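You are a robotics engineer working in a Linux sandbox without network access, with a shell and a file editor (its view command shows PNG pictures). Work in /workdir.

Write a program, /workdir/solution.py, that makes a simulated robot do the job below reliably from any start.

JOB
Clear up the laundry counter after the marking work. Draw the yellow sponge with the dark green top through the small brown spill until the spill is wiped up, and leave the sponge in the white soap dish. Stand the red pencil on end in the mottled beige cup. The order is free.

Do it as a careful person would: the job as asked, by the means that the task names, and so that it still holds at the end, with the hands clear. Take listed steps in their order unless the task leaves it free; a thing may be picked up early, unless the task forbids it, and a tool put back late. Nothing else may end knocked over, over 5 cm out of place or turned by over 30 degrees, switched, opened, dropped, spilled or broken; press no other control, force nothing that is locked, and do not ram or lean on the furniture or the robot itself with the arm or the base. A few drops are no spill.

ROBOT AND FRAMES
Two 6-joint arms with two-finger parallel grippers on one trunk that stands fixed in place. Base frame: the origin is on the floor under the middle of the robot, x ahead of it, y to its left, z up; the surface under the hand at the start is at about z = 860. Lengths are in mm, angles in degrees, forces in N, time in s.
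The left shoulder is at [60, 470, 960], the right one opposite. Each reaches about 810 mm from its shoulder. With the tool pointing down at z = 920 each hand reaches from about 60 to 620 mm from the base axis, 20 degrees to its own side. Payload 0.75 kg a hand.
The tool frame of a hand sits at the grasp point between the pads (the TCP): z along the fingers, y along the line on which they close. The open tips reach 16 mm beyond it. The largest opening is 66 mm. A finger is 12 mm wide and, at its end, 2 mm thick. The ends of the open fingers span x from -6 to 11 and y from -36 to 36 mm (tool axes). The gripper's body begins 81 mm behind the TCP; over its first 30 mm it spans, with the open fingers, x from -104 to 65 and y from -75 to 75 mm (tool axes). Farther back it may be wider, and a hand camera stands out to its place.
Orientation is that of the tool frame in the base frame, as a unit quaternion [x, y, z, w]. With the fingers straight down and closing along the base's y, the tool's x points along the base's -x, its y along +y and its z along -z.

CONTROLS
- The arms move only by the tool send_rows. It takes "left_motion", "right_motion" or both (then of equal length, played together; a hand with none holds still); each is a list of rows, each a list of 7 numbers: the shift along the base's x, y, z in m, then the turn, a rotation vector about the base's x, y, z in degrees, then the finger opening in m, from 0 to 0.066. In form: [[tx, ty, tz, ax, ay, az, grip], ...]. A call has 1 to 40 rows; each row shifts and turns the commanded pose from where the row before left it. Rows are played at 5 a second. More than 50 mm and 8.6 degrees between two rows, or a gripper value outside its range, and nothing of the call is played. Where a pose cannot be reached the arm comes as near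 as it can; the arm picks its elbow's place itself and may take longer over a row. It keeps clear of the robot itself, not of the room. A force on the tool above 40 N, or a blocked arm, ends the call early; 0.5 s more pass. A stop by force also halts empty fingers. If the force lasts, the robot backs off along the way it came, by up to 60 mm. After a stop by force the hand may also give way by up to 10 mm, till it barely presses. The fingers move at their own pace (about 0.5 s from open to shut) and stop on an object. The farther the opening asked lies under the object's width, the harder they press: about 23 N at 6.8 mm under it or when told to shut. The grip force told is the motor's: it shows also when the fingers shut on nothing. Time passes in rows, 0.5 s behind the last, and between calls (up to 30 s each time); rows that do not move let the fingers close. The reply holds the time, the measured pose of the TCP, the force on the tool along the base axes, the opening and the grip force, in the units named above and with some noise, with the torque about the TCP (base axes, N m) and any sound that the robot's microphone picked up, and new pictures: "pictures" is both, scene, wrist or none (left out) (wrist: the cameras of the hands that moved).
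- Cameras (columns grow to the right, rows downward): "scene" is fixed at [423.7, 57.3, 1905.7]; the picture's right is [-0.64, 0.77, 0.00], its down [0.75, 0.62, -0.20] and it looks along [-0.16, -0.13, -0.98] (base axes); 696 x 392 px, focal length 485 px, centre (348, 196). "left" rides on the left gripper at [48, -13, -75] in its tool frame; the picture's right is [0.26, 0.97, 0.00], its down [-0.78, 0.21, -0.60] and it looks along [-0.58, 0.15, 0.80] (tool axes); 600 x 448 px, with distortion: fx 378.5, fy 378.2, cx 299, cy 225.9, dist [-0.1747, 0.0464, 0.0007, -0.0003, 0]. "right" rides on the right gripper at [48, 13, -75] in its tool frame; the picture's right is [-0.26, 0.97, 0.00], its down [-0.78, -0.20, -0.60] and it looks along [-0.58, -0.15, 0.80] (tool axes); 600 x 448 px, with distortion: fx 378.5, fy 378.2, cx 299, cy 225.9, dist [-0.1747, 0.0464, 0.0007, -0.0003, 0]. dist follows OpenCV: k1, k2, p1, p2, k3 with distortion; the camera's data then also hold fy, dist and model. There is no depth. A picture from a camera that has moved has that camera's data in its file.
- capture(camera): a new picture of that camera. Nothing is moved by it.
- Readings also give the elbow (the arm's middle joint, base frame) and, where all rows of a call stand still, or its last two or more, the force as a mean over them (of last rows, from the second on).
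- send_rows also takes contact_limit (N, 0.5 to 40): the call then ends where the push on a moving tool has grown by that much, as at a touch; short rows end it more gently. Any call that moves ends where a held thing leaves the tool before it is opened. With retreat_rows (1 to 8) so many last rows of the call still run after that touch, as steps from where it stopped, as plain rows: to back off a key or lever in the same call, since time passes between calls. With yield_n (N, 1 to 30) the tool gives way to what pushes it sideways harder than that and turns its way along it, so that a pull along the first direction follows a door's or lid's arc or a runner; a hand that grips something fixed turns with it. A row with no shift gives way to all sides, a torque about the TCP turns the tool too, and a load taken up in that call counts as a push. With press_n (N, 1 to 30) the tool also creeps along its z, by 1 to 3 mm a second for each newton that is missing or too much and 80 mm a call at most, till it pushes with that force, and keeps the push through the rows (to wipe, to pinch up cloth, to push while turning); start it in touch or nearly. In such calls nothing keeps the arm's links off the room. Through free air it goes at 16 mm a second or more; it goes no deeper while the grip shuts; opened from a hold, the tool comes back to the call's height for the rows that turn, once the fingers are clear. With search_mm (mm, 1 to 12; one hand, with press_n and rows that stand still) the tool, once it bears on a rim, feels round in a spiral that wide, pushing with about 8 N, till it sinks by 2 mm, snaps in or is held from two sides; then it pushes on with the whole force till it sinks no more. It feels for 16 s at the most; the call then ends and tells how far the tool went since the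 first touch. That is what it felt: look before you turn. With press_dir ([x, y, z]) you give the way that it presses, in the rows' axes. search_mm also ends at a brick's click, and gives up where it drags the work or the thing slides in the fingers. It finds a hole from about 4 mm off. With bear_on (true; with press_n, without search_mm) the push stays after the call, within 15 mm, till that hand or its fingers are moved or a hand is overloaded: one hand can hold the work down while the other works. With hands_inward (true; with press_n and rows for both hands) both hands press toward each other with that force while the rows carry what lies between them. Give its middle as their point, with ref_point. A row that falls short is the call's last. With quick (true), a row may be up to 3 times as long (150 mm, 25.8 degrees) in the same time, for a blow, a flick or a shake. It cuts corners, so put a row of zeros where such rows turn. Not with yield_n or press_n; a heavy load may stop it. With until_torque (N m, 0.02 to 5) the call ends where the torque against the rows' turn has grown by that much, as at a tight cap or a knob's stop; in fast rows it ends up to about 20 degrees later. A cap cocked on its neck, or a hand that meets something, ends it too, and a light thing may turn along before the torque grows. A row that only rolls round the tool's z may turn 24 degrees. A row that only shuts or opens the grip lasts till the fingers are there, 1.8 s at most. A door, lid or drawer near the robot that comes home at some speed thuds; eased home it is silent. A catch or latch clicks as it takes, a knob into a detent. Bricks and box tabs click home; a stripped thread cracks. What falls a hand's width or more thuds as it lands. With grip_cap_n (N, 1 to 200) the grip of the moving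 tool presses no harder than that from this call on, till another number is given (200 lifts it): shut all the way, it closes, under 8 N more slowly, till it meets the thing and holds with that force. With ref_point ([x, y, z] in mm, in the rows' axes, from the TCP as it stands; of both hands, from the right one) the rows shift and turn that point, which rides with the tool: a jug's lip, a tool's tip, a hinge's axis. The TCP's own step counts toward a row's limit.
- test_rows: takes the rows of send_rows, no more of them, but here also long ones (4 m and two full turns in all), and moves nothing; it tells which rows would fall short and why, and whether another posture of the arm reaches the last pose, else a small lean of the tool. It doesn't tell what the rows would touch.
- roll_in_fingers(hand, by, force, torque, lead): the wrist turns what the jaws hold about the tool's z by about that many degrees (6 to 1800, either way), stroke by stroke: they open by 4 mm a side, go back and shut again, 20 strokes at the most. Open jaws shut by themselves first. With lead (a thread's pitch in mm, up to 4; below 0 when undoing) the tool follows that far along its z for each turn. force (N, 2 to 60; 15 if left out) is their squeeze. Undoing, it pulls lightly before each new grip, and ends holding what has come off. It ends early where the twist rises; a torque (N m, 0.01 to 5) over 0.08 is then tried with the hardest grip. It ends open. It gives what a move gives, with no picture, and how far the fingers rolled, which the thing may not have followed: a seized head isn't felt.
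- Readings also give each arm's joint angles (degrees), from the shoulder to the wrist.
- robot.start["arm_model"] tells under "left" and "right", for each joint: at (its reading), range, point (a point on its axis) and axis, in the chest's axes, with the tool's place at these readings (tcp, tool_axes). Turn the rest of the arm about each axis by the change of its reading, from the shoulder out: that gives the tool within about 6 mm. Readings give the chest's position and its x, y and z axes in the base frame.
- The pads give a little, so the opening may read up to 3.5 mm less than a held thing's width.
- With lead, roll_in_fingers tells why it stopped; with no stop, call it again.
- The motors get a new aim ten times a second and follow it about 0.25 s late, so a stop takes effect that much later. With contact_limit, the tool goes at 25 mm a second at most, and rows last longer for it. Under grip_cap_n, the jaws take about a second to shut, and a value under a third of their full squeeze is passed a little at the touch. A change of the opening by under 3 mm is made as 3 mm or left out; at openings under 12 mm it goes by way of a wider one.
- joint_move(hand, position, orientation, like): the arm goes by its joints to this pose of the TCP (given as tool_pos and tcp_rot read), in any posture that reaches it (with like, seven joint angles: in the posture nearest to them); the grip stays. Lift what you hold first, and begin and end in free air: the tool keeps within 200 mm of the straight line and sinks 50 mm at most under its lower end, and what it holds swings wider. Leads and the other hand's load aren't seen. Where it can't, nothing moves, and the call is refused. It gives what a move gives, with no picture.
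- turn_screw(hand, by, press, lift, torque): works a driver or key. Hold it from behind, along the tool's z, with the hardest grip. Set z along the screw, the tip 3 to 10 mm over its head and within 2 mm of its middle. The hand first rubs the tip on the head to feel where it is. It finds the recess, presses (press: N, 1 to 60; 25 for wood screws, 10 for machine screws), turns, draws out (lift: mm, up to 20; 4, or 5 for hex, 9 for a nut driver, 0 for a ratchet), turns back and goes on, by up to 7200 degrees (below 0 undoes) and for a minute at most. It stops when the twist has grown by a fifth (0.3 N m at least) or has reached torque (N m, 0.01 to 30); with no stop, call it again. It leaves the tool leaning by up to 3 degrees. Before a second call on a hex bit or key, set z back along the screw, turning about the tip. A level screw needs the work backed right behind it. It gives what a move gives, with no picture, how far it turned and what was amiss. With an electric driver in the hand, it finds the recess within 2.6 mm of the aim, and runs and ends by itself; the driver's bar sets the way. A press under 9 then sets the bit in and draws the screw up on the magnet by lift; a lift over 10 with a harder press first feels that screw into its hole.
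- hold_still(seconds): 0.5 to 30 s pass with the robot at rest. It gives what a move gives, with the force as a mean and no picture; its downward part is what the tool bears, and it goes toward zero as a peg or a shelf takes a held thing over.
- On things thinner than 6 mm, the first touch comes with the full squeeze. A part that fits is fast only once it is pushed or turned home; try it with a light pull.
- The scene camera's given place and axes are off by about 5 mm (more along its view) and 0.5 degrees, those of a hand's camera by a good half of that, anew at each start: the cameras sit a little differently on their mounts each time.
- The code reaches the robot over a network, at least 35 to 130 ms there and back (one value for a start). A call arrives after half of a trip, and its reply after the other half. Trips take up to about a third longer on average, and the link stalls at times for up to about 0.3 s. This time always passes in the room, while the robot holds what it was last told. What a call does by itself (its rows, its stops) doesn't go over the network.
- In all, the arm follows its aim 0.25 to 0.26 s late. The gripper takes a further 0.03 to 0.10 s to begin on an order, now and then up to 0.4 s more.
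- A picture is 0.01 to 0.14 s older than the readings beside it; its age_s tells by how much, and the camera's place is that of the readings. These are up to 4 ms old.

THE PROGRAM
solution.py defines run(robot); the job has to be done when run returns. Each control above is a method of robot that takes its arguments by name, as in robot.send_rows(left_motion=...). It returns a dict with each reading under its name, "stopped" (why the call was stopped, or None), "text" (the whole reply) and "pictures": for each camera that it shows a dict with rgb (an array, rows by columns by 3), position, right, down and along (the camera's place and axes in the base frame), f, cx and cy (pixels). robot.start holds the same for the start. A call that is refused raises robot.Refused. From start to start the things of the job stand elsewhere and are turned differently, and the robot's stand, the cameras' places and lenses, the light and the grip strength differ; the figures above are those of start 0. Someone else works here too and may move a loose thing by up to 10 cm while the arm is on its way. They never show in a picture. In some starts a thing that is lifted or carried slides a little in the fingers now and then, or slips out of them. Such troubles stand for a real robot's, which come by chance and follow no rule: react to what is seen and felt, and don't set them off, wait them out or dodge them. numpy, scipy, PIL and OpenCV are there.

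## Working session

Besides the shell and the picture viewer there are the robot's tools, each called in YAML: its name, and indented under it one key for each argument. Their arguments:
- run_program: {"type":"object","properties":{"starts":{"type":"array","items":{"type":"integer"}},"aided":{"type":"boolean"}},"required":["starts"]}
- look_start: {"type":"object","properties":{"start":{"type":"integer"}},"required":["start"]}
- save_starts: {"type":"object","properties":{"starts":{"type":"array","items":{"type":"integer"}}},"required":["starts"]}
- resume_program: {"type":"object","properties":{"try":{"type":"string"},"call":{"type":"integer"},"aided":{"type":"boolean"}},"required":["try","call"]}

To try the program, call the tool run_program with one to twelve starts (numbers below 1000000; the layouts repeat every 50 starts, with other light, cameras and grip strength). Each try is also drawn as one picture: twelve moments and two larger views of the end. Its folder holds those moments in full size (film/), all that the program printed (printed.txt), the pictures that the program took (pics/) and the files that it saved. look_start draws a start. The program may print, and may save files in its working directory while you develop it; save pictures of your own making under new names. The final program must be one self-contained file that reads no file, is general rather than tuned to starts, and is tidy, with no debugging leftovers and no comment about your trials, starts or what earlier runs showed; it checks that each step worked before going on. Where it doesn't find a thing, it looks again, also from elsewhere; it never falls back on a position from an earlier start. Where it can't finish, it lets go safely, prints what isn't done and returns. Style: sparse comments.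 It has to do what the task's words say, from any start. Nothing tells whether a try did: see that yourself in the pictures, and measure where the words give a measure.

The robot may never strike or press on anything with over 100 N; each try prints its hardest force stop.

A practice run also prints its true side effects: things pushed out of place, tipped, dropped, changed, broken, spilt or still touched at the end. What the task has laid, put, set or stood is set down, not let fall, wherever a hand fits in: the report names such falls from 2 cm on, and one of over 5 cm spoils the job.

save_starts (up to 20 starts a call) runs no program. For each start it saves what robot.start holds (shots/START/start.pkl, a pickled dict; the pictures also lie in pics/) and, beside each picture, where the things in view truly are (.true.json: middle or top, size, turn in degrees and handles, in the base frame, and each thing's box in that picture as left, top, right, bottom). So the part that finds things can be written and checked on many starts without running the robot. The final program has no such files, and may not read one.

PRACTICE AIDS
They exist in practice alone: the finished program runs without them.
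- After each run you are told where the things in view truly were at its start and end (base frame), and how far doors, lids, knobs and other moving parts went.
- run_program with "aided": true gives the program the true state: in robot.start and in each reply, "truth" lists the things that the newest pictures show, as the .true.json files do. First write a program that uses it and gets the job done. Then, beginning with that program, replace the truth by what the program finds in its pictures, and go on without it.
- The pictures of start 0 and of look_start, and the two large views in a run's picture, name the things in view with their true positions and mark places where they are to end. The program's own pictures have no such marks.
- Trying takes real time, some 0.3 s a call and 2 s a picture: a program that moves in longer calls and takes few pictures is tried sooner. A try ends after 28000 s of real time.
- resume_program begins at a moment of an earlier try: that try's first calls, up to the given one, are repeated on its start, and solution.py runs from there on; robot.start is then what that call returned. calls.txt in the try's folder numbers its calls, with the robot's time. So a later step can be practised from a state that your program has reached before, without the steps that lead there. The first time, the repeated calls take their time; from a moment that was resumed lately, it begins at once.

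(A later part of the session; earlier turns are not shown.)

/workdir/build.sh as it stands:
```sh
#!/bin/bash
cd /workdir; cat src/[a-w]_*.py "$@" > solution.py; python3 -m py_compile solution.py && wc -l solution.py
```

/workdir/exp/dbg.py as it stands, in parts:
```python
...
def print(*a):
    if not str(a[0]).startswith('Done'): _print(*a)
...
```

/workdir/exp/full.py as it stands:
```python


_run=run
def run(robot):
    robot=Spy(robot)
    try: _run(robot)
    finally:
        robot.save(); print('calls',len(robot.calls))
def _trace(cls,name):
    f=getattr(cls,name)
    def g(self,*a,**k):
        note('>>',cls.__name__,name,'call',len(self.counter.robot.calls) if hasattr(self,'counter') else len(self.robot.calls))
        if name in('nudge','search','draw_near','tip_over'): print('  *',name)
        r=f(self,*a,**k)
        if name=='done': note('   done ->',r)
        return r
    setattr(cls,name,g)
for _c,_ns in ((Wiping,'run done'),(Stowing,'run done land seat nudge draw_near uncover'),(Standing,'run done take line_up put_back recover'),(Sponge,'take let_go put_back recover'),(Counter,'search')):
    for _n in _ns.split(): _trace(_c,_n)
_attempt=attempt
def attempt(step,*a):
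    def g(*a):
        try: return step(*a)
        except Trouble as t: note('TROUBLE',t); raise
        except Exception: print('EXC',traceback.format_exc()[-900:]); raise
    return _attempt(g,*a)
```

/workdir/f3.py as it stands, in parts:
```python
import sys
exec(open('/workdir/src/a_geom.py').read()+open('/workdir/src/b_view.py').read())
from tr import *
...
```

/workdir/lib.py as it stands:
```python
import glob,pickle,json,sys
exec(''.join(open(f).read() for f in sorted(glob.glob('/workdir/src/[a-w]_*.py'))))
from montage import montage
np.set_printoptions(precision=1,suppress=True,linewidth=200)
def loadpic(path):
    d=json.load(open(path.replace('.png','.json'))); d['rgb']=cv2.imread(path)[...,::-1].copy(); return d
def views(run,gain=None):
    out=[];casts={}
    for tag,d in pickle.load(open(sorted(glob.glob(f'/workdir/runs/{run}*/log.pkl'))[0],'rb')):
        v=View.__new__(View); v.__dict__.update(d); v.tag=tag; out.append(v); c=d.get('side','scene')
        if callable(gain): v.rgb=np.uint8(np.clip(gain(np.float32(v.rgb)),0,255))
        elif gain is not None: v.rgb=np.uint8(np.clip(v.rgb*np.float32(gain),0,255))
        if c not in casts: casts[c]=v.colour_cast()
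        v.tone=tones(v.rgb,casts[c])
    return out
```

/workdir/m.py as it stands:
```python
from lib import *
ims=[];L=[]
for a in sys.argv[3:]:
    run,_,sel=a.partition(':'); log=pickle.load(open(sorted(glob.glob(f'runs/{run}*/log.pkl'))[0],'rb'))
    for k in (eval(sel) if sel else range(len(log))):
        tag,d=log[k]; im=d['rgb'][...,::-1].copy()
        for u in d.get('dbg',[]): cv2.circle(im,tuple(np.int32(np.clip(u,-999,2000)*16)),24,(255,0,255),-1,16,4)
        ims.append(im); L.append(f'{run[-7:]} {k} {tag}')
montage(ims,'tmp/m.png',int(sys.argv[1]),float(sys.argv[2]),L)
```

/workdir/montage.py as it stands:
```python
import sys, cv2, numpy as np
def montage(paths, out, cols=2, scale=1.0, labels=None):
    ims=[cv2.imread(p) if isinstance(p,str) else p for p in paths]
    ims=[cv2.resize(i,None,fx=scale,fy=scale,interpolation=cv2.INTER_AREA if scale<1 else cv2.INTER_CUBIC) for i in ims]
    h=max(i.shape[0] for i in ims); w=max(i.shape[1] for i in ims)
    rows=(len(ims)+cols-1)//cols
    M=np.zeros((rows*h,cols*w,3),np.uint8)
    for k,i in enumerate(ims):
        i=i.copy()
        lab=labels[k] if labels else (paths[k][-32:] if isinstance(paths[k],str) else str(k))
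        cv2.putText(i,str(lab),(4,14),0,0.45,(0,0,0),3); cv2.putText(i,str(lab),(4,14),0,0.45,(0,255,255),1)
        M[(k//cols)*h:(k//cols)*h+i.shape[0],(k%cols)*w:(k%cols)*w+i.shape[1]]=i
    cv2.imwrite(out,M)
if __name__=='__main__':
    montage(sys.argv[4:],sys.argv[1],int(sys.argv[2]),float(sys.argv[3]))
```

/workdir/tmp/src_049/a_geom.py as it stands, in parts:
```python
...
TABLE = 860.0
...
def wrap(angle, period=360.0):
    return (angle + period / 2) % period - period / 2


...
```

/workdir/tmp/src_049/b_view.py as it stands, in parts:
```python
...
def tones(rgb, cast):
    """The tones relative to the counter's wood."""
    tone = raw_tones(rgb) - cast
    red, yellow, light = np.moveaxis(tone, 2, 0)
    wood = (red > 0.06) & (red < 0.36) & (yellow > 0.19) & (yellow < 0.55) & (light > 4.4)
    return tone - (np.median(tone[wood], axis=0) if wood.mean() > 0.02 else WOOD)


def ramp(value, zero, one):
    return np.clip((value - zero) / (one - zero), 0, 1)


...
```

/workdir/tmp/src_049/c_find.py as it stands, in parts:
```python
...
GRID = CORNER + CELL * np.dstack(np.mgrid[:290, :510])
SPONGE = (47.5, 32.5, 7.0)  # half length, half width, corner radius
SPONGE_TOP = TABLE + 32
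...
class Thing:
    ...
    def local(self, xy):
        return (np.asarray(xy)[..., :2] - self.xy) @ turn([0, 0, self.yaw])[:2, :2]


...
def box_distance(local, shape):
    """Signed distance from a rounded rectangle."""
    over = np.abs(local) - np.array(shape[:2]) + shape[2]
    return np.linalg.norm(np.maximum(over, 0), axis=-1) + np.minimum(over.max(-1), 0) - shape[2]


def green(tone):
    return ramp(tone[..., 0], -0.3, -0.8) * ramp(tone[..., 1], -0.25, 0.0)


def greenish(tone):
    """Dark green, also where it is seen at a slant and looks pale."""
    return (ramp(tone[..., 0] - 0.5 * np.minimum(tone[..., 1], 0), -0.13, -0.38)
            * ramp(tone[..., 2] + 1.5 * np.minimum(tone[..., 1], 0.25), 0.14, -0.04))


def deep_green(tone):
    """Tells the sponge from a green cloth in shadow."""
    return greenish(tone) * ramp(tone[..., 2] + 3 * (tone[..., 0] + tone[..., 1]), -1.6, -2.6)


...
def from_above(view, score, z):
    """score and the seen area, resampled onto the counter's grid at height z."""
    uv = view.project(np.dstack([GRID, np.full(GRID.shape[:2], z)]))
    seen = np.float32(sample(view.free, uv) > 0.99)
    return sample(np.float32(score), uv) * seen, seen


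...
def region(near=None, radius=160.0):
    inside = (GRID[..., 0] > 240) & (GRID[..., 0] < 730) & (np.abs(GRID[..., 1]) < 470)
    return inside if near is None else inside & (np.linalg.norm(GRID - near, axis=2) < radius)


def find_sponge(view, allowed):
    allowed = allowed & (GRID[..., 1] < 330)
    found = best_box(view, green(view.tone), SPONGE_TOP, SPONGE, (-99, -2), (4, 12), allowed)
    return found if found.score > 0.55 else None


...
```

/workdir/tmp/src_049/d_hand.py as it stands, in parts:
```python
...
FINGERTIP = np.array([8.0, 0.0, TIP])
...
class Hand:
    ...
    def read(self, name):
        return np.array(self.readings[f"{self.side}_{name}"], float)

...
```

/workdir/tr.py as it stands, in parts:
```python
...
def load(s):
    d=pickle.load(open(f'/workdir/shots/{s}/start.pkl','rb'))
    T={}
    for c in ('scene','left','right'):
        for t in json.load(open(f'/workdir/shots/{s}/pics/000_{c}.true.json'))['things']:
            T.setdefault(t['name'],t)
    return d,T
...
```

View /workdir/tmp/up.png

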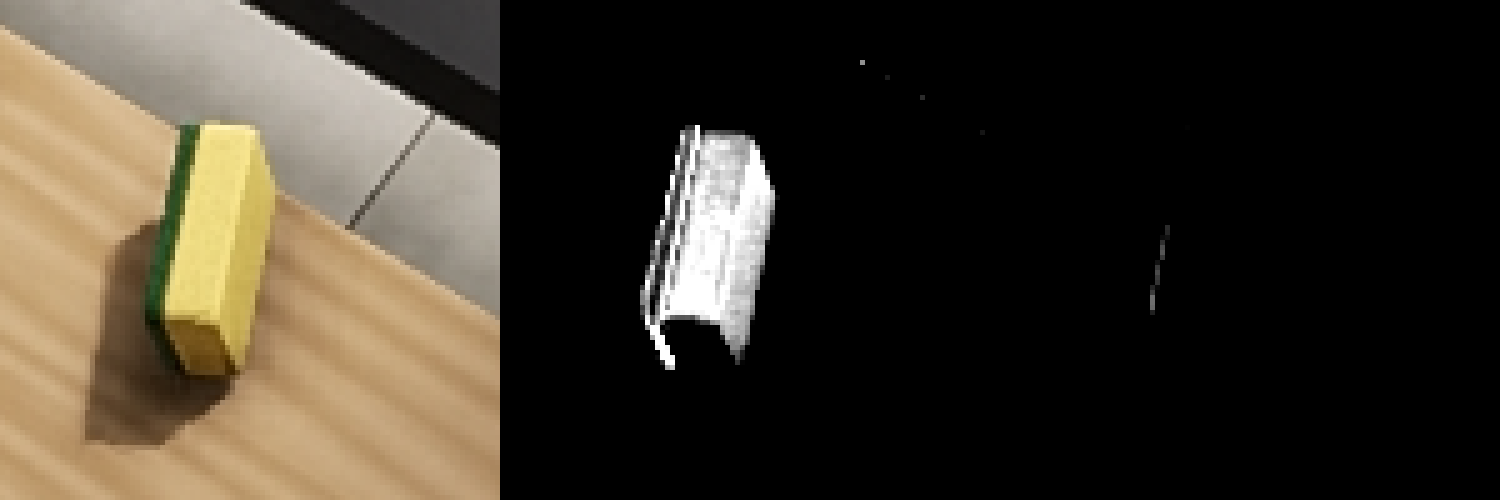

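```bash
cd /workdir && python - <<'EOF'
import re
p='src/c_find.py'; s=open(p).read()
s=s.replace("""    return ramp(tone[..., 1], 0.2, 0.45) * ramp(tone[..., 0], 0.05, -0.05) * (1 - green(tone))
""","""    return ramp(tone[..., 1], 0.08, 0.2) * ramp(tone[..., 0], 0.0, -0.08) * ramp(tone[..., 0], -0.4, -0.25)
""")
s=s.replace("foam, pad, z = yellow(view.tone), deep_green(view.tone), TABLE + 50","foam, pad, z = yellow(view.tone), greenish(view.tone), TABLE + 50")
open(p,'w').write(s)
p='src/b_view.py'; s=open(p).read()
s=s.replace("""    red, yellow, light = np.moveaxis(tone, 2, 0)
    wood = (red > 0.06) & (red < 0.36) & (yellow > 0.19) & (yellow < 0.55) & (light > 4.4)
""","""    redness, warmth, light = np.moveaxis(tone, 2, 0)
    wood = (redness > 0.06) & (redness < 0.36) & (warmth > 0.19) & (warmth < 0.55) & (light > 4.4)
""")
open(p,'w').write(s)
EOF
cat > tmp/up2.py <<'EOF'
import sys; sys.path.insert(0,'/workdir')
from lib import *
vs=views('049_start100')
idx=[i for i,v in enumerate(vs) if v.__dict__.get('side','scene')=='scene']
for i in idx[:5]+idx[-3:]:
    u=find_upended(vs[i],region()); print(i,u and (u.xy,u.yaw,u.score))
import os
for d in sorted(glob.glob('/workdir/runs/04[679]*')):
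    if 'start100' in d: continue
    vs=views(os.path.basename(d))
    v=[v for v in vs if v.__dict__.get('side','scene')=='scene'][0]
    s=find_sponge(v,region())
    allowed=region()&(np.linalg.norm(GRID-s.xy,axis=2)>90)
    u=find_upended(v,allowed); print(os.path.basename(d),u and (u.xy,u.yaw,u.score))
EOF
python tmp/up2.py; cat runs/049_start100*/notes.txt | head -40
```

```text
6 (array([ 324., -254.]), 114.0, 0.7145195007324219)
7 (array([ 324., -254.]), 114.0, 0.7175862789154053)
11 (array([ 324., -282.]), 120.0, 0.8541086316108704)
12 (array([ 322., -282.]), 120.0, 0.8590764403343201)
31 (array([ 324., -282.]), 120.0, 0.854446530342102)
235 (array([ 322., -282.]), 120.0, 0.855111300945282)
239 (array([ 322., -282.]), 120.0, 0.8536682724952698)
246 (array([ 322., -282.]), 120.0, 0.8579984903335571)
046_start116 None
046_start50 None
046_start54 None
046_start57 None
046_start67 None
046_start68 None
046_start69 None
046_start70 None
046_start71 None
046_start72 None
047_start73 None
047_start76 None
047_start77 None
047_start78 None
047_start79 None
047_start80 None
047_start81 None
047_start82 None
047_start83 None
047_start84 None
047_start86 None
047_start88 None
049_start102 None
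049_start103 None
049_start105 None
049_start106 None
049_start108 None
049_start109 None
049_start110 None
049_start111 None
049_start137 None
049_start182 None
049_start89 None
0 call 1 attempt/g/get_ready left [ 396.9  470.2 1133.7] [-0. -0.] 66.1 0.0
1 call 3 attempt/g/get_ready left [ 352.7  469.7 1132.8] [-0.  0.] 66.1 0.2
2 call 5 attempt/g/get_ready left [ 227.7  471.  1132.6] [-0.  0.] 66.1 0.0
3 call 6 attempt/g/get_ready right [ 306.4 -177.6 1137.3] [ 0. -0.] 66.1 0.1
4 call 8 attempt/g/get_ready right [ 307.5 -324.6 1138.1] [-0.  1.] 66.1 0.1
5 call 10 attempt/g/get_ready right [ 227.  -472.9 1134.9] [-0.  1.] 66.1 0.0
6 call 11 scene
7 call 12 scene
>> Wiping done call 12
   done -> False
>> Wiping run call 12
>> Sponge take call 12
8 call 14 sight/glance/vantage right [ 256.5 -283.1  973.8] [18. 12.] 66.1 0.1
     fit_sponge {'yaw': np.float64(22.99), 'score': np.float64(1.0), 'centre': array([ 330.8, -260.6,  881.3]), 'tilt': array([-3.2,  1.3,  0.1])}
9 call 16 g/take/sight right [ 337.9 -265.3  928. ] [23. 23.] 66.1 0.0
     close_sponge shift [-1.8 -0.5 -1.1] [-0.2  0.  -0.3] 1.0
10 call 24 take/measure/look right [ 334.  -269.9  919.5] [23. 24.] 44.1 0.0
TROUBLE the sponge left the fingers
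>> Sponge recover call 24
11 call 29 scene
>> Wiping done call 29
   done -> False
>> Wiping run call 29
>> Counter search call 29
12 call 30 scene
13 call 32 find/g/search right [ 262.3 -341.  1060.8] [-0.  4.] 66.1 0.1
14 call 34 find/g/search right [ 263.2 -199.6 1056.8] [-0.  4.] 66.1 0.0
15 call 36 find/g/search right [ 265.3  -48.4 1055.9] [0. 4.] 66.1 0.1
16 call 38 find/g/search right [ 362.6  -28.6 1059.4] [ 0. 16.] 66.1 0.1
17 call 40 find/g/search right [ 365.6 -158.9 1068. ] [-0. 12.] 66.1 0.1
18 call 42 find/g/search right [ 363.8 -290.9 1063.7] [ 0. 12.] 66.1 0.0
19 call 44 find/g/search right [ 461.8 -289.4 1058.3] [-0. 16.] 66.1 0.0
20 call 46 find/g/search right [ 467.1 -171.4 1056.4] [ 0. 16.] 66.1 0.0
21 call 48 find/g/search right [ 444.4  -60.2 1059.3] [ 1. 24.] 66.1 0.0
22 call 51 find/g/search left [ 264.2  338.1 1058. ] [-0.  4.] 66.1 0.1
23 call 53 find/g/search left [ 264.9  201.2 1058.5] [0. 4.] 66.1 0.1
24 call 55 find/g/search left [ 263.9   49.  1055.5] [-0.  4.] 66.1 0.1
25 call 57 find/g/search left [ 364.    30.2 1060.1] [-0. 17.] 66.1 0.1
26 call 59 find/g/search left [ 364.   158.5 1066.2] [ 0. 12.] 66.1 0.0
27 call 61 find/g/search left [ 362.3  291.1 1064.1] [ 0. 12.] 66.1 0.1
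```

```bash
cd /workdir && ./build.sh exp/dbg.py exp/full.py && grep -n "def yellow" -A2 solution.py
```

```text
2009 solution.py
252:def yellow(tone):
253-    return ramp(tone[..., 1], 0.08, 0.2) * ramp(tone[..., 0], 0.0, -0.08) * ramp(tone[..., 0], -0.4, -0.25)
254-
```

run_program:
  starts: [100]

```text
start 100: the program ran to its end; ended at 295 s after 155 calls; force stops 0; side effects: none; picture: runs/051_start100/film.png
truly, at the start (base frame, mm): sponge middle [322.0, -251.0, 876.0]; soap dish middle [605.0, -240.0, 868.0], turned 112.0 degrees; eye pencil middle [315.0, 38.0, 864.0], turned 175.0 degrees; brush cup middle [364.0, 184.0, 905.0], turned 58.0 degrees; mixing cup middle [420.0, 500.0, 903.0], turned -90.0 degrees; ultrasonic cleaner lid middle [608.0, 260.0, 984.0], turned to -0.0 degrees (shut 0.0, open 105.0); sensor soap dispenser middle [566.0, 660.0, 947.0], turned -90.0 degrees; ultrasonic cleaner start button middle [521.0, 220.0, 909.0], slid to -0.0 (shut 0.0, open 4.0); sensor soap dispenser switch middle [600.0, 619.0, 875.0], turned to -11.0 degrees (shut -11.0, open 11.0); ultrasonic cleaner middle [592.0, 260.0, 920.0], turned -90.0 degrees; glass cleaner spray bottle middle [759.0, 502.0, 1005.0], turned -70.0 degrees
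truly, at the end (base frame, mm): sponge middle [599.0, -203.0, 880.0]; soap dish middle [601.0, -200.0, 868.0], turned 99.0 degrees; eye pencil middle [364.0, 176.0, 922.0], turned -171.0 degrees; brush cup middle [364.0, 184.0, 905.0], turned 58.0 degrees; green wiping cloth middle [412.0, -522.0, 863.0], its own corners [[313.0, -418.0, 863.0], [307.0, -616.0, 863.0], [506.0, -622.0, 864.0], [512.0, -425.0, 865.0]], 100% lying open; ultrasonic cleaner start button middle [521.0, 220.0, 909.0], slid to -0.0 (shut 0.0, open 4.0)
truly, parts that move: ultrasonic cleaner lid turns from 0 (shut) to 105 (open) degrees: -0 at the start, -0 to -0 on the way, -0 at the end; ultrasonic cleaner start button slides from 0 (shut) to 4 (open) mm: -0 at the start, -0 to -0 on the way, -0 at the end; sensor soap dispenser switch turns from -11 (shut) to 11 (open) degrees: -11 at the start, -11 to -11 on the way, -11 at the end; battery charger spring contact slides from 0 (shut) to 4 (open) mm: -0 at the start, -0 to -0 on the way, -0 at the end; hand vacuum power button slides from 0 (shut) to 2 (open) mm: -0 at the start, -0 to -0 on the way, -0 at the end; laundry chest top drawer slides from 0 (shut) to 420 (open) mm: 0 at the start, 0 to 0 on the way, 0 at the end
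Trouble: the dish is not where it was.
  * draw_near
Trouble: the sponge left the fingers.
calls 155
```

```bash
cd /workdir && grep -v "^     " runs/051_start100/notes.txt | head -120
```

```text
0 call 1 attempt/g/get_ready left [ 396.9  470.2 1133.7] [-0. -0.] 66.1 0.0
1 call 3 attempt/g/get_ready left [ 352.6  469.6 1132.8] [-0.  0.] 66.1 0.2
2 call 5 attempt/g/get_ready left [ 227.6  471.1 1132.6] [-0.  0.] 66.1 0.0
3 call 6 attempt/g/get_ready right [ 306.4 -177.6 1137.3] [ 0. -0.] 66.1 0.1
4 call 8 attempt/g/get_ready right [ 307.8 -324.9 1138.3] [-0.  1.] 66.1 0.0
5 call 10 attempt/g/get_ready right [ 225.8 -472.8 1134.2] [-0.  0.] 66.1 0.1
6 call 11 scene
7 call 12 scene
>> Wiping done call 12
   done -> False
>> Wiping run call 12
>> Sponge take call 12
8 call 14 sight/glance/vantage right [ 256.3 -283.4  973.4] [18. 12.] 66.1 0.1
9 call 16 g/take/sight right [ 337.8 -265.6  928.8] [23. 24.] 66.1 0.0
   !! 22 [] stopped in row 2 (right hand): the held thing left the tool; the commanded pose is now the measured one
10 call 24 take/measure/look right [ 335.1 -268.4  922.5] [22. 24.] 43.5 5.4
11 call 28 run/measure/look right [ 528.8 -134.1  922.9] [41. 21.] 43.5 5.9
12 call 32 run/measure/look right [ 536.6 -122.5  923.6] [41. 21.] 43.5 5.4
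>> Sponge put_back call 32
>> Sponge let_go call 34
13 call 37 put_back/g/let_go right [ 334.1 -270.4  945.3] [22. 21.] 65.5 0.0
14 call 39 scene
>> Wiping done call 39
   done -> True
15 call 40 scene
>> Stowing done call 40
   done -> False
>> Stowing run call 40
16 call 42 sight/glance/vantage right [ 541.  -191.4  989.9] [-66.  14.] 65.5 0.0
17 call 44 g/run/sight right [ 599.1 -249.1  930.5] [-67.  33.] 65.5 0.0
TROUBLE the dish is not where it was
>> Sponge recover call 44
18 call 49 scene
>> Stowing done call 49
   done -> False
>> Stowing run call 49
>> Stowing draw_near call 49
19 call 51 draw_near/glance/vantage right [ 565.8 -201.2  965.7] [24. 11.] 65.5 0.1
20 call 60 scene
21 call 62 sight/glance/vantage right [ 587.  -303.3  983.4] [-259.   15.] 66.1 0.1
22 call 64 g/run/sight right [ 595.9 -206.5  929.8] [-259.   42.] 66.1 0.1
>> Sponge take call 64
23 call 66 sight/glance/vantage right [ 269.  -306.2  994.2] [13. 13.] 66.1 0.0
24 call 68 g/take/sight right [ 345.7 -301.7  931.1] [14. 40.] 66.1 0.1
25 call 78 take/measure/look right [ 350.  -300.8  927.4] [13. 41.] 51.9 0.1
TROUBLE the sponge left the fingers
>> Sponge recover call 78
26 call 83 scene
>> Stowing done call 83
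   done -> False
>> Stowing run call 83
   ROOM topple/poke/go right walls 320 clutter -10
   ROOM run/topple/poke right walls 325 clutter -11
27 call 90 scene
>> Stowing uncover call 90
28 call 92 sight/glance/vantage right [ 588.7 -304.   986.8] [-259.   15.] 65.8 0.1
29 call 94 g/run/sight right [ 590.1 -197.4  932.1] [-259.   28.] 65.8 0.0
>> Sponge take call 94
30 call 96 sight/glance/vantage right [ 259.7 -289.6  993.5] [18. 12.] 65.8 0.0
31 call 98 g/take/sight right [ 337.1 -274.4  929.9] [17. 24.] 65.8 0.0
   !! 105 [] stopped in row 2 (right hand): the held thing left the tool; the commanded pose is now the measured one
32 call 107 take/measure/look right [ 335.6 -277.   921.5] [16. 24.] 51.9 3.5
33 call 109 run/measure/look right [ 594.2 -202.3  935.4] [-256.   25.] 51.9 2.9
34 call 110 scene
>> Stowing land call 110
35 call 117 g/land/look right [ 594.2 -203.5  926.9] [-256.   25.] 51.9 3.4
36 call 121 g/land/look right [ 594.1 -203.8  911.7] [-256.   25.] 51.9 3.7
>> Sponge let_go call 121
37 call 124 run/g/let_go right [ 597.2 -202.   961.1] [-257.   26.] 65.8 0.1
>> Stowing seat call 124
38 call 126 run/g/seat right [ 588.4 -304.6  995.1] [-259.   17.] 65.8 0.0
39 call 128 scene
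>> Stowing done call 128
   done -> True
40 call 129 scene
>> Standing done call 129
   done -> False
>> Standing run call 129
>> Standing take call 129
41 call 131 take/sight/vantage left [313.7  77.5 964.3] [-95.  -0.] 66.1 0.1
42 call 133 g/take/sight left [311.3  -3.4 913.3] [-99.  -0.] 66.1 0.1
>> Standing line_up call 139
43 call 142 g/line_up/watch right [ 210.2   78.1 1045.1] [45. 29.] 65.8 0.0
44 call 144 g/line_up/watch right [ 290.5   28.5 1082.8] [74. 22.] 65.8 0.1
45 call 148 g/g/run right [ 290.9   28.4 1086.6] [74. 22.] 65.8 0.0
46 call 151 g/g/run right [ 291.    28.4 1088.3] [74. 22.] 65.8 0.1
47 call 154 scene
>> Standing done call 154
   done -> True
48 call 155 scene
>> Stowing done call 155
   done -> True
```

View /workdir/runs/051_start100/film.png

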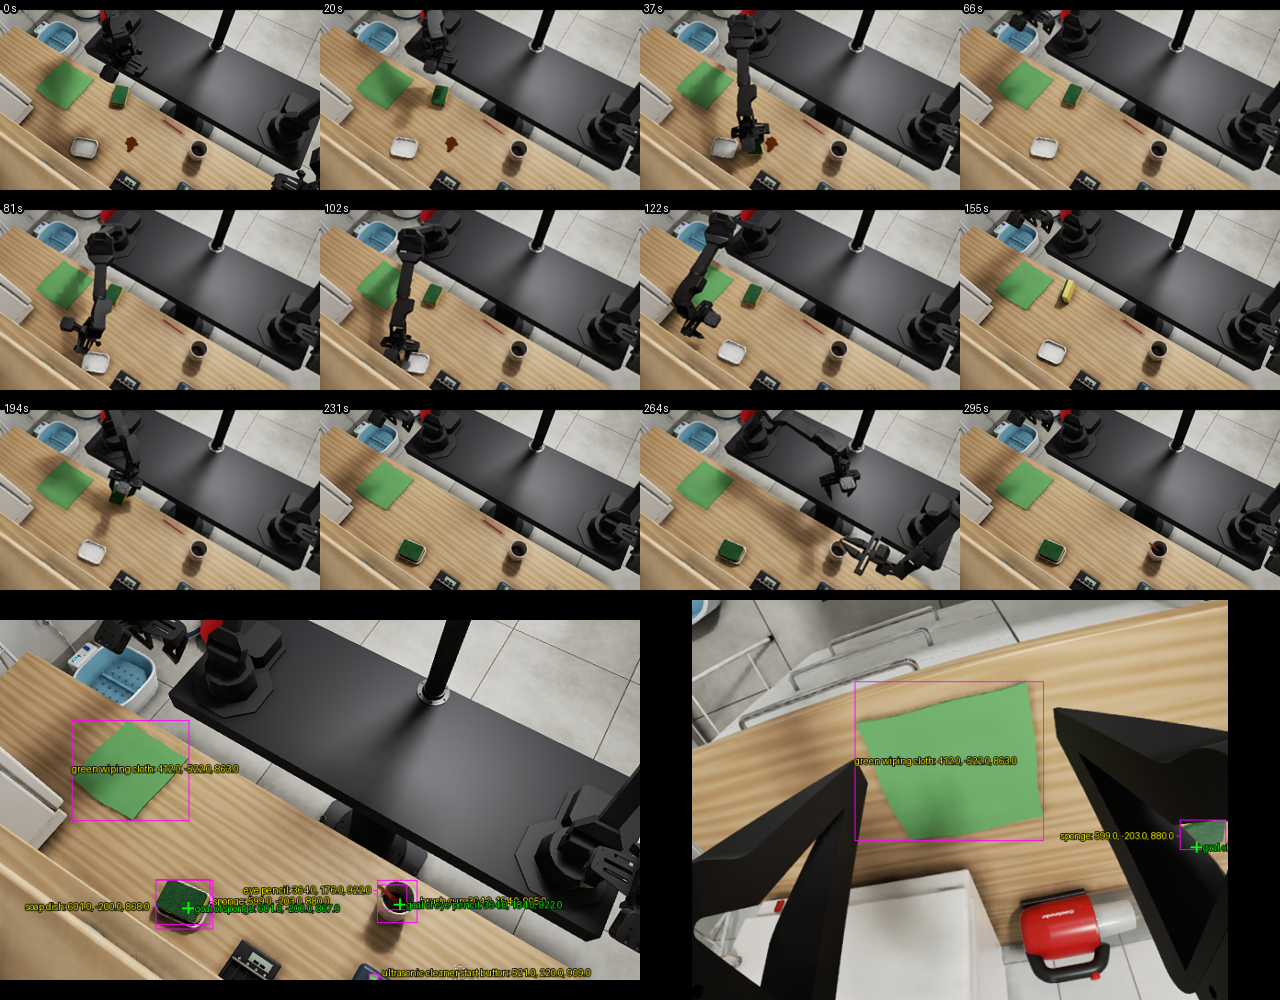

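```bash
cd /workdir && sed -n '/^23 call/,/^27 call/p' runs/051_start100/notes.txt; sed -n 66,80p runs/051_start100/calls.txt | cut -c1-260; ls runs/051_start100; cat exp/dbg.py | head -70; python m.py 3 0.8 "051_start100:[23,24,25]"
```

```text
23 call 66 sight/glance/vantage right [ 269.  -306.2  994.2] [13. 13.] 66.1 0.0
     fit_sponge {'yaw': np.float64(14.06), 'score': np.float64(1.0), 'centre': array([ 344.4, -292. ,  887.9]), 'tilt': array([-1.9,  1.9,  0. ])}
24 call 68 g/take/sight right [ 345.7 -301.7  931.1] [14. 40.] 66.1 0.1
     close_sponge shift [ 3.1 -2.2  0.2] [-1.  -2.3 -0.8] 1.0
25 call 78 take/measure/look right [ 350.  -300.8  927.4] [13. 41.] 51.9 0.1
TROUBLE the sponge left the fingers
>> Sponge recover call 78
26 call 83 scene
>> Stowing done call 83
   done -> False
>> Stowing run call 83
   ROOM topple/poke/go right walls 320 clutter -10
   ROOM run/topple/poke right walls 325 clutter -11
27 call 90 scene
66 132.4 s send_rows
67 135.2 s send_rows
68 135.9 s send_rows
69 137.6 s send_rows
70 138.3 s send_rows
71 139.5 s send_rows
72 140.2 s send_rows
73 143.3 s send_rows
74 144.3 s send_rows
75 145.0 s send_rows
76 146.4 s send_rows
77 147.2 s send_rows
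78 147.9 s send_rows
79 149.1 s send_rows
80 150.6 s send_rows
calls.pkl
calls.txt
film
film.png
log.pkl
notes.txt
pics
printed.txt
solution.py


import pickle, traceback
np.set_printoptions(precision=1,suppress=True,linewidth=200)
LOG=[]; OUT=[]
def note(*a): OUT.append(' '.join(map(str,a)))
def keep(tag,v,**extra):
    v.__dict__.update(extra); LOG.append((tag,v))
def truth(rd,name): return [t for t in rd.get('truth',[]) if t['name']==name]
class Spy:
    def __init__(s,r): s.r=r; s.start=r.start; s.Refused=r.Refused; s.calls=[]
    def __getattr__(s,n):
        f=getattr(s.r,n)
        def g(**k):
            o=f(**k); s.calls.append((n,k,{a:b for a,b in o.items() if a!='pictures'}))
            odd=[(a,o[a]) for a in o if 'reach' in a or 'clear' in a or 'short' in a]
            if odd or o.get('stopped'): (note if 'left the tool' in str(o.get('stopped')) else print)('   !!',len(s.calls),str(odd)[:150],str(o.get('stopped'))[:110])
            return o
        return g
    def save(s):
        pickle.dump(({a:b for a,b in s.start.items() if a!='pictures'},s.calls),open('calls.pkl','wb'))
        pickle.dump([(t,{k:x for k,x in v.__dict__.items() if k!='tone'}) for t,v in LOG],open('log.pkl','wb'))
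        open('notes.txt','w').write('\n'.join(OUT)+'\n')
_print=print
def print(*a):
    if not str(a[0]).startswith('Done'): _print(*a)
def caller(): return '/'.join(f.name for f in traceback.extract_stack()[-5:-2])
_look=Hand.look
def _l(self):
    v=_look(self); keep(caller(),v,truth=self.readings.get('truth'),tool=(self.pos,self.rot),eye=(self.eye_pos,self.eye_rot),side=self.side)
    note(len(LOG)-1,'call',len(self.robot.calls),LOG[-1][0],self.side,self.pos,np.round(yaw_pitch(self.rot)),self.width,self.read('gripper_force')); return v
Hand.look=_l
_picture=Counter.picture
def _p(self):
    v=_picture(self); keep('scene',v); note(len(LOG)-1,'call',len(self.robot.calls),'scene'); return v
Counter.picture=_p
def _wrap(name):
    f=globals()[name]
    def g(*a,**k):
        r=f(*a,**k); a[0].args=(name,)+tuple((x.xy,x.yaw) if isinstance(x,Thing) else x for x in a[1:])
        if (name.startswith('close_') or name=='fit_held') and r: note('    ',name,'shift',(r.centre-a[1])@a[2],turn_of(a[2].T@r.rot),round(r.score,2))
        else: note('    ',name,r and {k:np.round(x,2) for k,x in r.__dict__.items() if k not in('rot','xy' if hasattr(r,'centre') else '')})
        return r
    globals()[name]=g
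for _n in [n for n in list(globals()) if n.startswith(('fit_','close_')) and n not in('fit_outline','fit_close')]: _wrap(_n)
_pu=pushed_up
def pushed_up(*a):
    r=_pu(*a); note('     pushed_up',round(r[0],1),r[1])
    if r[0]>=3: print('  * rim',round(r[0],1),r[1][:2])
    return r
_play=Hand.play
def _pl(self,poses,**k):
    C=_C[0] if _C else None
    if C is not None:
        pts=[hull(*p,self.grip,self.load) for p in poses]
        w=min(C.walls[cells_of(p)].min() for p in pts); c=min(np.maximum(C.clutter[cells_of(p)],p[:,2]-CLUTTER_TOP).min() for p in pts)
        if min(w,c)<8: note('   ROOM',caller(),self.side,'walls %.0f clutter %.0f'%(w,c))
    return _play(self,poses,**k)
Hand.play=_pl
_C=[]
_init=Counter.__init__
def _i(self,r): _init(self,r); _C.append(self)
Counter.__init__=_i
```

View /workdir/tmp/m.png

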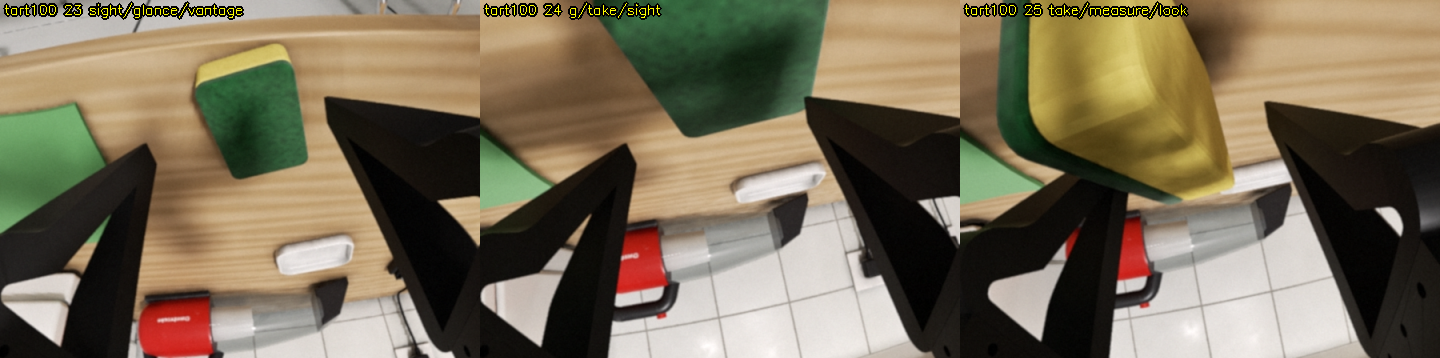

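```bash
cd /workdir && cat > tmp/en.py <<'EOF'
import sys; sys.path.insert(0,'/workdir')
from lib import *
def show(run,a,b):
    st,calls=pickle.load(open(glob.glob(f'/workdir/runs/{run}*/calls.pkl')[0],'rb'))
    for i in range(a-1,b):
        n,k,o=calls[i]
        if 'right_tool_pos' not in o: continue
        p=np.array(o['right_tool_pos']); R=Rotation.from_quat(o['right_tcp_rot']).as_matrix()
        w=o['right_gripper_width']
        tips=[p+R@(FINGERTIP+[0,s*w/2,0]) for s in (1,-1)]
        print(i+1,len(k.get('right_motion',[])),'tip+',tips[0],'tip-',tips[1],'w',w,'gf',o['right_gripper_force'],'F',np.array(o['right_ft_force']),o.get('stopped') and o['stopped'][:50], o.get('right_sound') or o.get('sound'))
show('051_start100',68,78);print();show('049_start100',16,24);print();show('051_start100',16,24);print();show('051_start100',98,107)
EOF
python tmp/en.py
```

```text
68 1 tip+ [ 340.8 -269.6  905. ] tip- [ 357.2 -333.6  907.6] w 66.1 gf 0.1 F [-0.1  2.2  7.5] None None
69 4 tip+ [ 340.4 -253.6  895.4] tip- [ 354.5 -313.4  919.8] w 66.1 gf 0.0 F [ -5.7 -12.    0. ] None None
70 1 tip+ [ 339.6 -250.3  896.1] tip- [ 353.5 -310.2  920.4] w 66.1 gf 0.0 F [ -4.9 -12.4  -0.6] None None
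71 3 tip+ [ 341.6 -247.2  877.2] tip- [ 355.5 -307.2  901.2] w 66.1 gf 0.1 F [1.6 1.9 7.8] None None
72 1 tip+ [ 340.2 -250.8  872.4] tip- [ 355.  -310.5  896.8] w 66.1 gf 0.0 F [3.5 8.4 1.5] None None
73 12 tip+ [ 343.9 -272.1  867.3] tip- [ 358.3 -336.5  871. ] w 66.1 gf 0.0 F [3.5 1.8 0.7] None None
74 1 tip+ [ 344.4 -270.9  868.2] tip- [ 359.9 -335.   872.6] w 66.1 gf 0.1 F [ 1.5 -2.2 -4.9] None None
75 1 tip+ [ 345.1 -269.9  870.4] tip- [ 359.9 -334.2  874.3] w 66.1 gf 0.1 F [ 1.6 -1.7 -9. ] None None
76 3 tip+ [ 346.8 -276.5  871.3] tip- [ 358.3 -327.   874.2] w 51.9 gf 0.0 F [-0.3  0.4 -8.2] None None
77 1 tip+ [ 348.4 -275.8  900.7] tip- [ 360.4 -326.2  903.8] w 51.9 gf 0.0 F [ 0.6  0.4 -9.7] None None
78 1 tip+ [ 348.6 -275.5  901.5] tip- [ 360.2 -326.   904.4] w 51.9 gf 0.1 F [  1.9   0.  -10.2] None None

16 1 tip+ [ 323.6 -236.2  901.4] tip- [ 349.5 -297.   903.8] w 66.1 gf 0.0 F [-0.2  2.   7. ] None None
17 4 tip+ [ 314.7 -223.9  894.7] tip- [ 339.8 -280.3  918.4] w 66.1 gf 0.0 F [ -6.3 -13.1  -1.3] None None
18 1 tip+ [ 315.  -219.5  895.8] tip- [ 339.7 -276.1  919.3] w 66.1 gf 0.1 F [ -5.  -12.1  -2.6] None None
19 3 tip+ [ 314.3 -218.4  875. ] tip- [ 339.1 -275.1  898.3] w 66.1 gf 0.1 F [0.9 2.4 7.4] None None
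20 1 tip+ [ 313.8 -218.6  872.8] tip- [ 338.7 -275.2  896.1] w 66.1 gf 0.0 F [1.1 3.5 7.7] None None
21 12 tip+ [ 322.2 -237.9  865.9] tip- [ 347.7 -298.8  868.7] w 66.1 gf 0.1 F [1.2 2.2 7.9] None None
22 3 tip+ [ 325.2 -248.9  864.2] tip- [ 342.4 -289.5  866.2] w 44.1 gf 0.0 F [-4.9 -2.7  2.5] None None
23 1 tip+ [ 324.2 -250.8  891.6] tip- [ 341.3 -291.4  893.4] w 44.1 gf 0.1 F [ -1.2  -0.5 -11.1] None None
24 1 tip+ [ 324.3 -250.9  892. ] tip- [ 341.4 -291.5  894. ] w 44.1 gf 0.0 F [ 0.2  0.1 -9.9] None None

16 1 tip+ [ 323.7 -236.4  902.4] tip- [ 349.3 -297.3  904.8] w 66.1 gf 0.0 F [-1.3  0.7  7.1] None None
17 4 tip+ [ 314.7 -223.9  894.3] tip- [ 340.  -280.3  917.7] w 66.1 gf 0.0 F [ -7.  -11.2  -2.5] None None
18 1 tip+ [ 314.8 -218.7  895.9] tip- [ 339.8 -275.   919.7] w 66.1 gf 0.1 F [ -5.8 -11.7  -0.8] None None
19 3 tip+ [ 314.5 -217.9  876.3] tip- [ 339.3 -274.6  899.6] w 66.1 gf 0.1 F [1.5 1.9 7.3] None None
20 1 tip+ [ 314.5 -219.2  872. ] tip- [ 339.2 -275.8  895.5] w 66.1 gf 0.0 F [-0.5  2.4  7.1] None None
21 12 tip+ [ 323.  -237.8  867.1] tip- [ 348.3 -298.8  870.1] w 66.1 gf 0.0 F [-0.3  2.   7.2] None None
22 3 tip+ [ 327.5 -248.5  867. ] tip- [ 344.2 -289.   869. ] w 43.8 gf 6.0 F [1.  0.7 1.4] stopped in row 2 (right hand): the held thing left None
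23 1 tip+ [ 325.4 -249.7  893.8] tip- [ 342.  -289.9  895.8] w 43.5 gf 5.4 F [ -0.6   0.  -10.2] None None
24 1 tip+ [ 325.6 -249.7  895. ] tip- [ 342.2 -289.9  897. ] w 43.5 gf 5.4 F [  0.3   0.5 -11.3] None None

98 1 tip+ [ 326.1 -244.2  903.3] tip- [ 345.5 -307.   906.1] w 65.8 gf 0.0 F [0.1 1.8 7.3] None None
99 4 tip+ [ 319.6 -227.9  894. ] tip- [ 338.3 -286.3  917.8] w 65.8 gf 0.0 F [ -5.5 -11.4  -1.4] None None
100 1 tip+ [ 320.7 -227.3  895.7] tip- [ 339.3 -285.6  919.9] w 65.8 gf 0.0 F [ -6.2 -10.5  -3.1] None None
101 3 tip+ [ 321.7 -224.8  874.9] tip- [ 340.3 -283.2  898.8] w 65.8 gf 0.0 F [1.3 0.2 6. ] None None
102 1 tip+ [ 319.5 -226.   872.1] tip- [ 338.2 -284.4  895.9] w 65.8 gf 0.1 F [0.1 0.2 4.4] None None
103 12 tip+ [ 325.8 -245.1  869.7] tip- [ 345.4 -307.7  873.9] w 65.8 gf 0.3 F [0.6 2.  7.4] None None
104 1 tip+ [ 326.  -246.1  868.4] tip- [ 344.8 -309.1  871.8] w 65.8 gf 0.4 F [-0.3  3.3  6.7] None None
105 3 tip+ [ 328.1 -253.1  868.4] tip- [ 342.8 -302.8  871. ] w 51.9 gf 4.2 F [0.6 0.6 1.3] stopped in row 2 (right hand): the held thing left None
106 1 tip+ [ 327.1 -253.6  893.1] tip- [ 341.7 -303.4  895.7] w 51.9 gf 3.1 F [  1.7   0.1 -10.7] None None
107 1 tip+ [ 327.1 -253.4  893.9] tip- [ 341.6 -303.2  896.5] w 51.9 gf 3.5 F [  0.   -0.8 -10.6] None None
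```

```bash
cd /workdir && cat > tmp/push.py <<'EOF'
import sys,os; sys.path.insert(0,'/workdir')
from lib import *
def fine(v):
    s=find_sponge(v,region())
    if not s: return None
    w=from_above(v,green(v.tone),SPONGE_TOP)[0]*(box_distance(s.local(GRID),SPONGE)<8)
    P=GRID.reshape(-1,2); w=w.ravel(); m=np.average(P,0,w)
    return Thing(m,s.yaw)
for d in sorted(glob.glob('/workdir/runs/04[69]*'))+glob.glob('/workdir/runs/051*'):
    vs=views(os.path.basename(d))
    sc=[i for i,v in enumerate(vs) if v.__dict__.get('side','scene')=='scene']
    a,b=fine(vs[sc[1]]),fine(vs[sc[2]])
    if a and b: print(os.path.basename(d),a.xy,a.yaw,a.local(b.xy),wrap(b.yaw-a.yaw,180))
EOF
python tmp/push.py
```

```text
046_start116 [385.5 -50.1] 120.0 [-26.1 -18.4] 0.0
046_start50 [ 313.5 -254.8] 24.0 [ 17.9 -22.2] -6.0
046_start54 [ 383.  -114.2] 72.0 [-1.  12.3] 0.0
046_start57 [414.6 -30. ] 144.0 [-54.1  24.7] 0.0
046_start67 [ 344.2 -202.2] 72.0 [ 13.1 -24.1] 0.0
046_start68 [ 339.2 -144.2] 156.0 [ 0.7 14.8] 0.0
046_start69 [408.3 -84.4] 156.0 [ -0.6 -10.9] 0.0
046_start70 [ 316.6 -128.1] 102.0 [-3.2 -7.4] -6.0
046_start71 [471.  -83.4] 174.0 [  4.3 -10.8] 0.0
046_start72 [326.9 -97.8] 18.0 [ 23.5 -19.9] 6.0
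049_start102 [ 363.1 -136.6] 96.0 [-1.7 -6. ] 0.0
049_start103 [ 388.6 -102.2] 132.0 [ 0.3 -5.9] 0.0
049_start105 [404.9 -10.3] 66.0 [ 1.5 11.1] 0.0
049_start106 [ 393.3 -108. ] 144.0 [-15.8   4.4] -6.0
049_start108 [507.9 -93.2] 72.0 [ 2.6 10.2] 0.0
049_start109 [ 387.9 -134.5] 18.0 [ -1.1 -12.7] -6.0
049_start110 [ 449.6 -217.8] 42.0 [-4.6 11.5] 0.0
049_start111 [520.1 -93.6] 12.0 [ -2.1 -14.7] -6.0
049_start137 [ 481.  -171.8] 102.0 [  3.5 -11.5] 0.0
049_start182 [ 405.6 -130.9] 162.0 [-23.1   7.8] -6.0
049_start89 [ 472.1 -168.4] 174.0 [-1.6 11.2] -6.0
051_start100 [ 317.7 -262.2] 18.0 [  3.8 -34.2] -6.0
```

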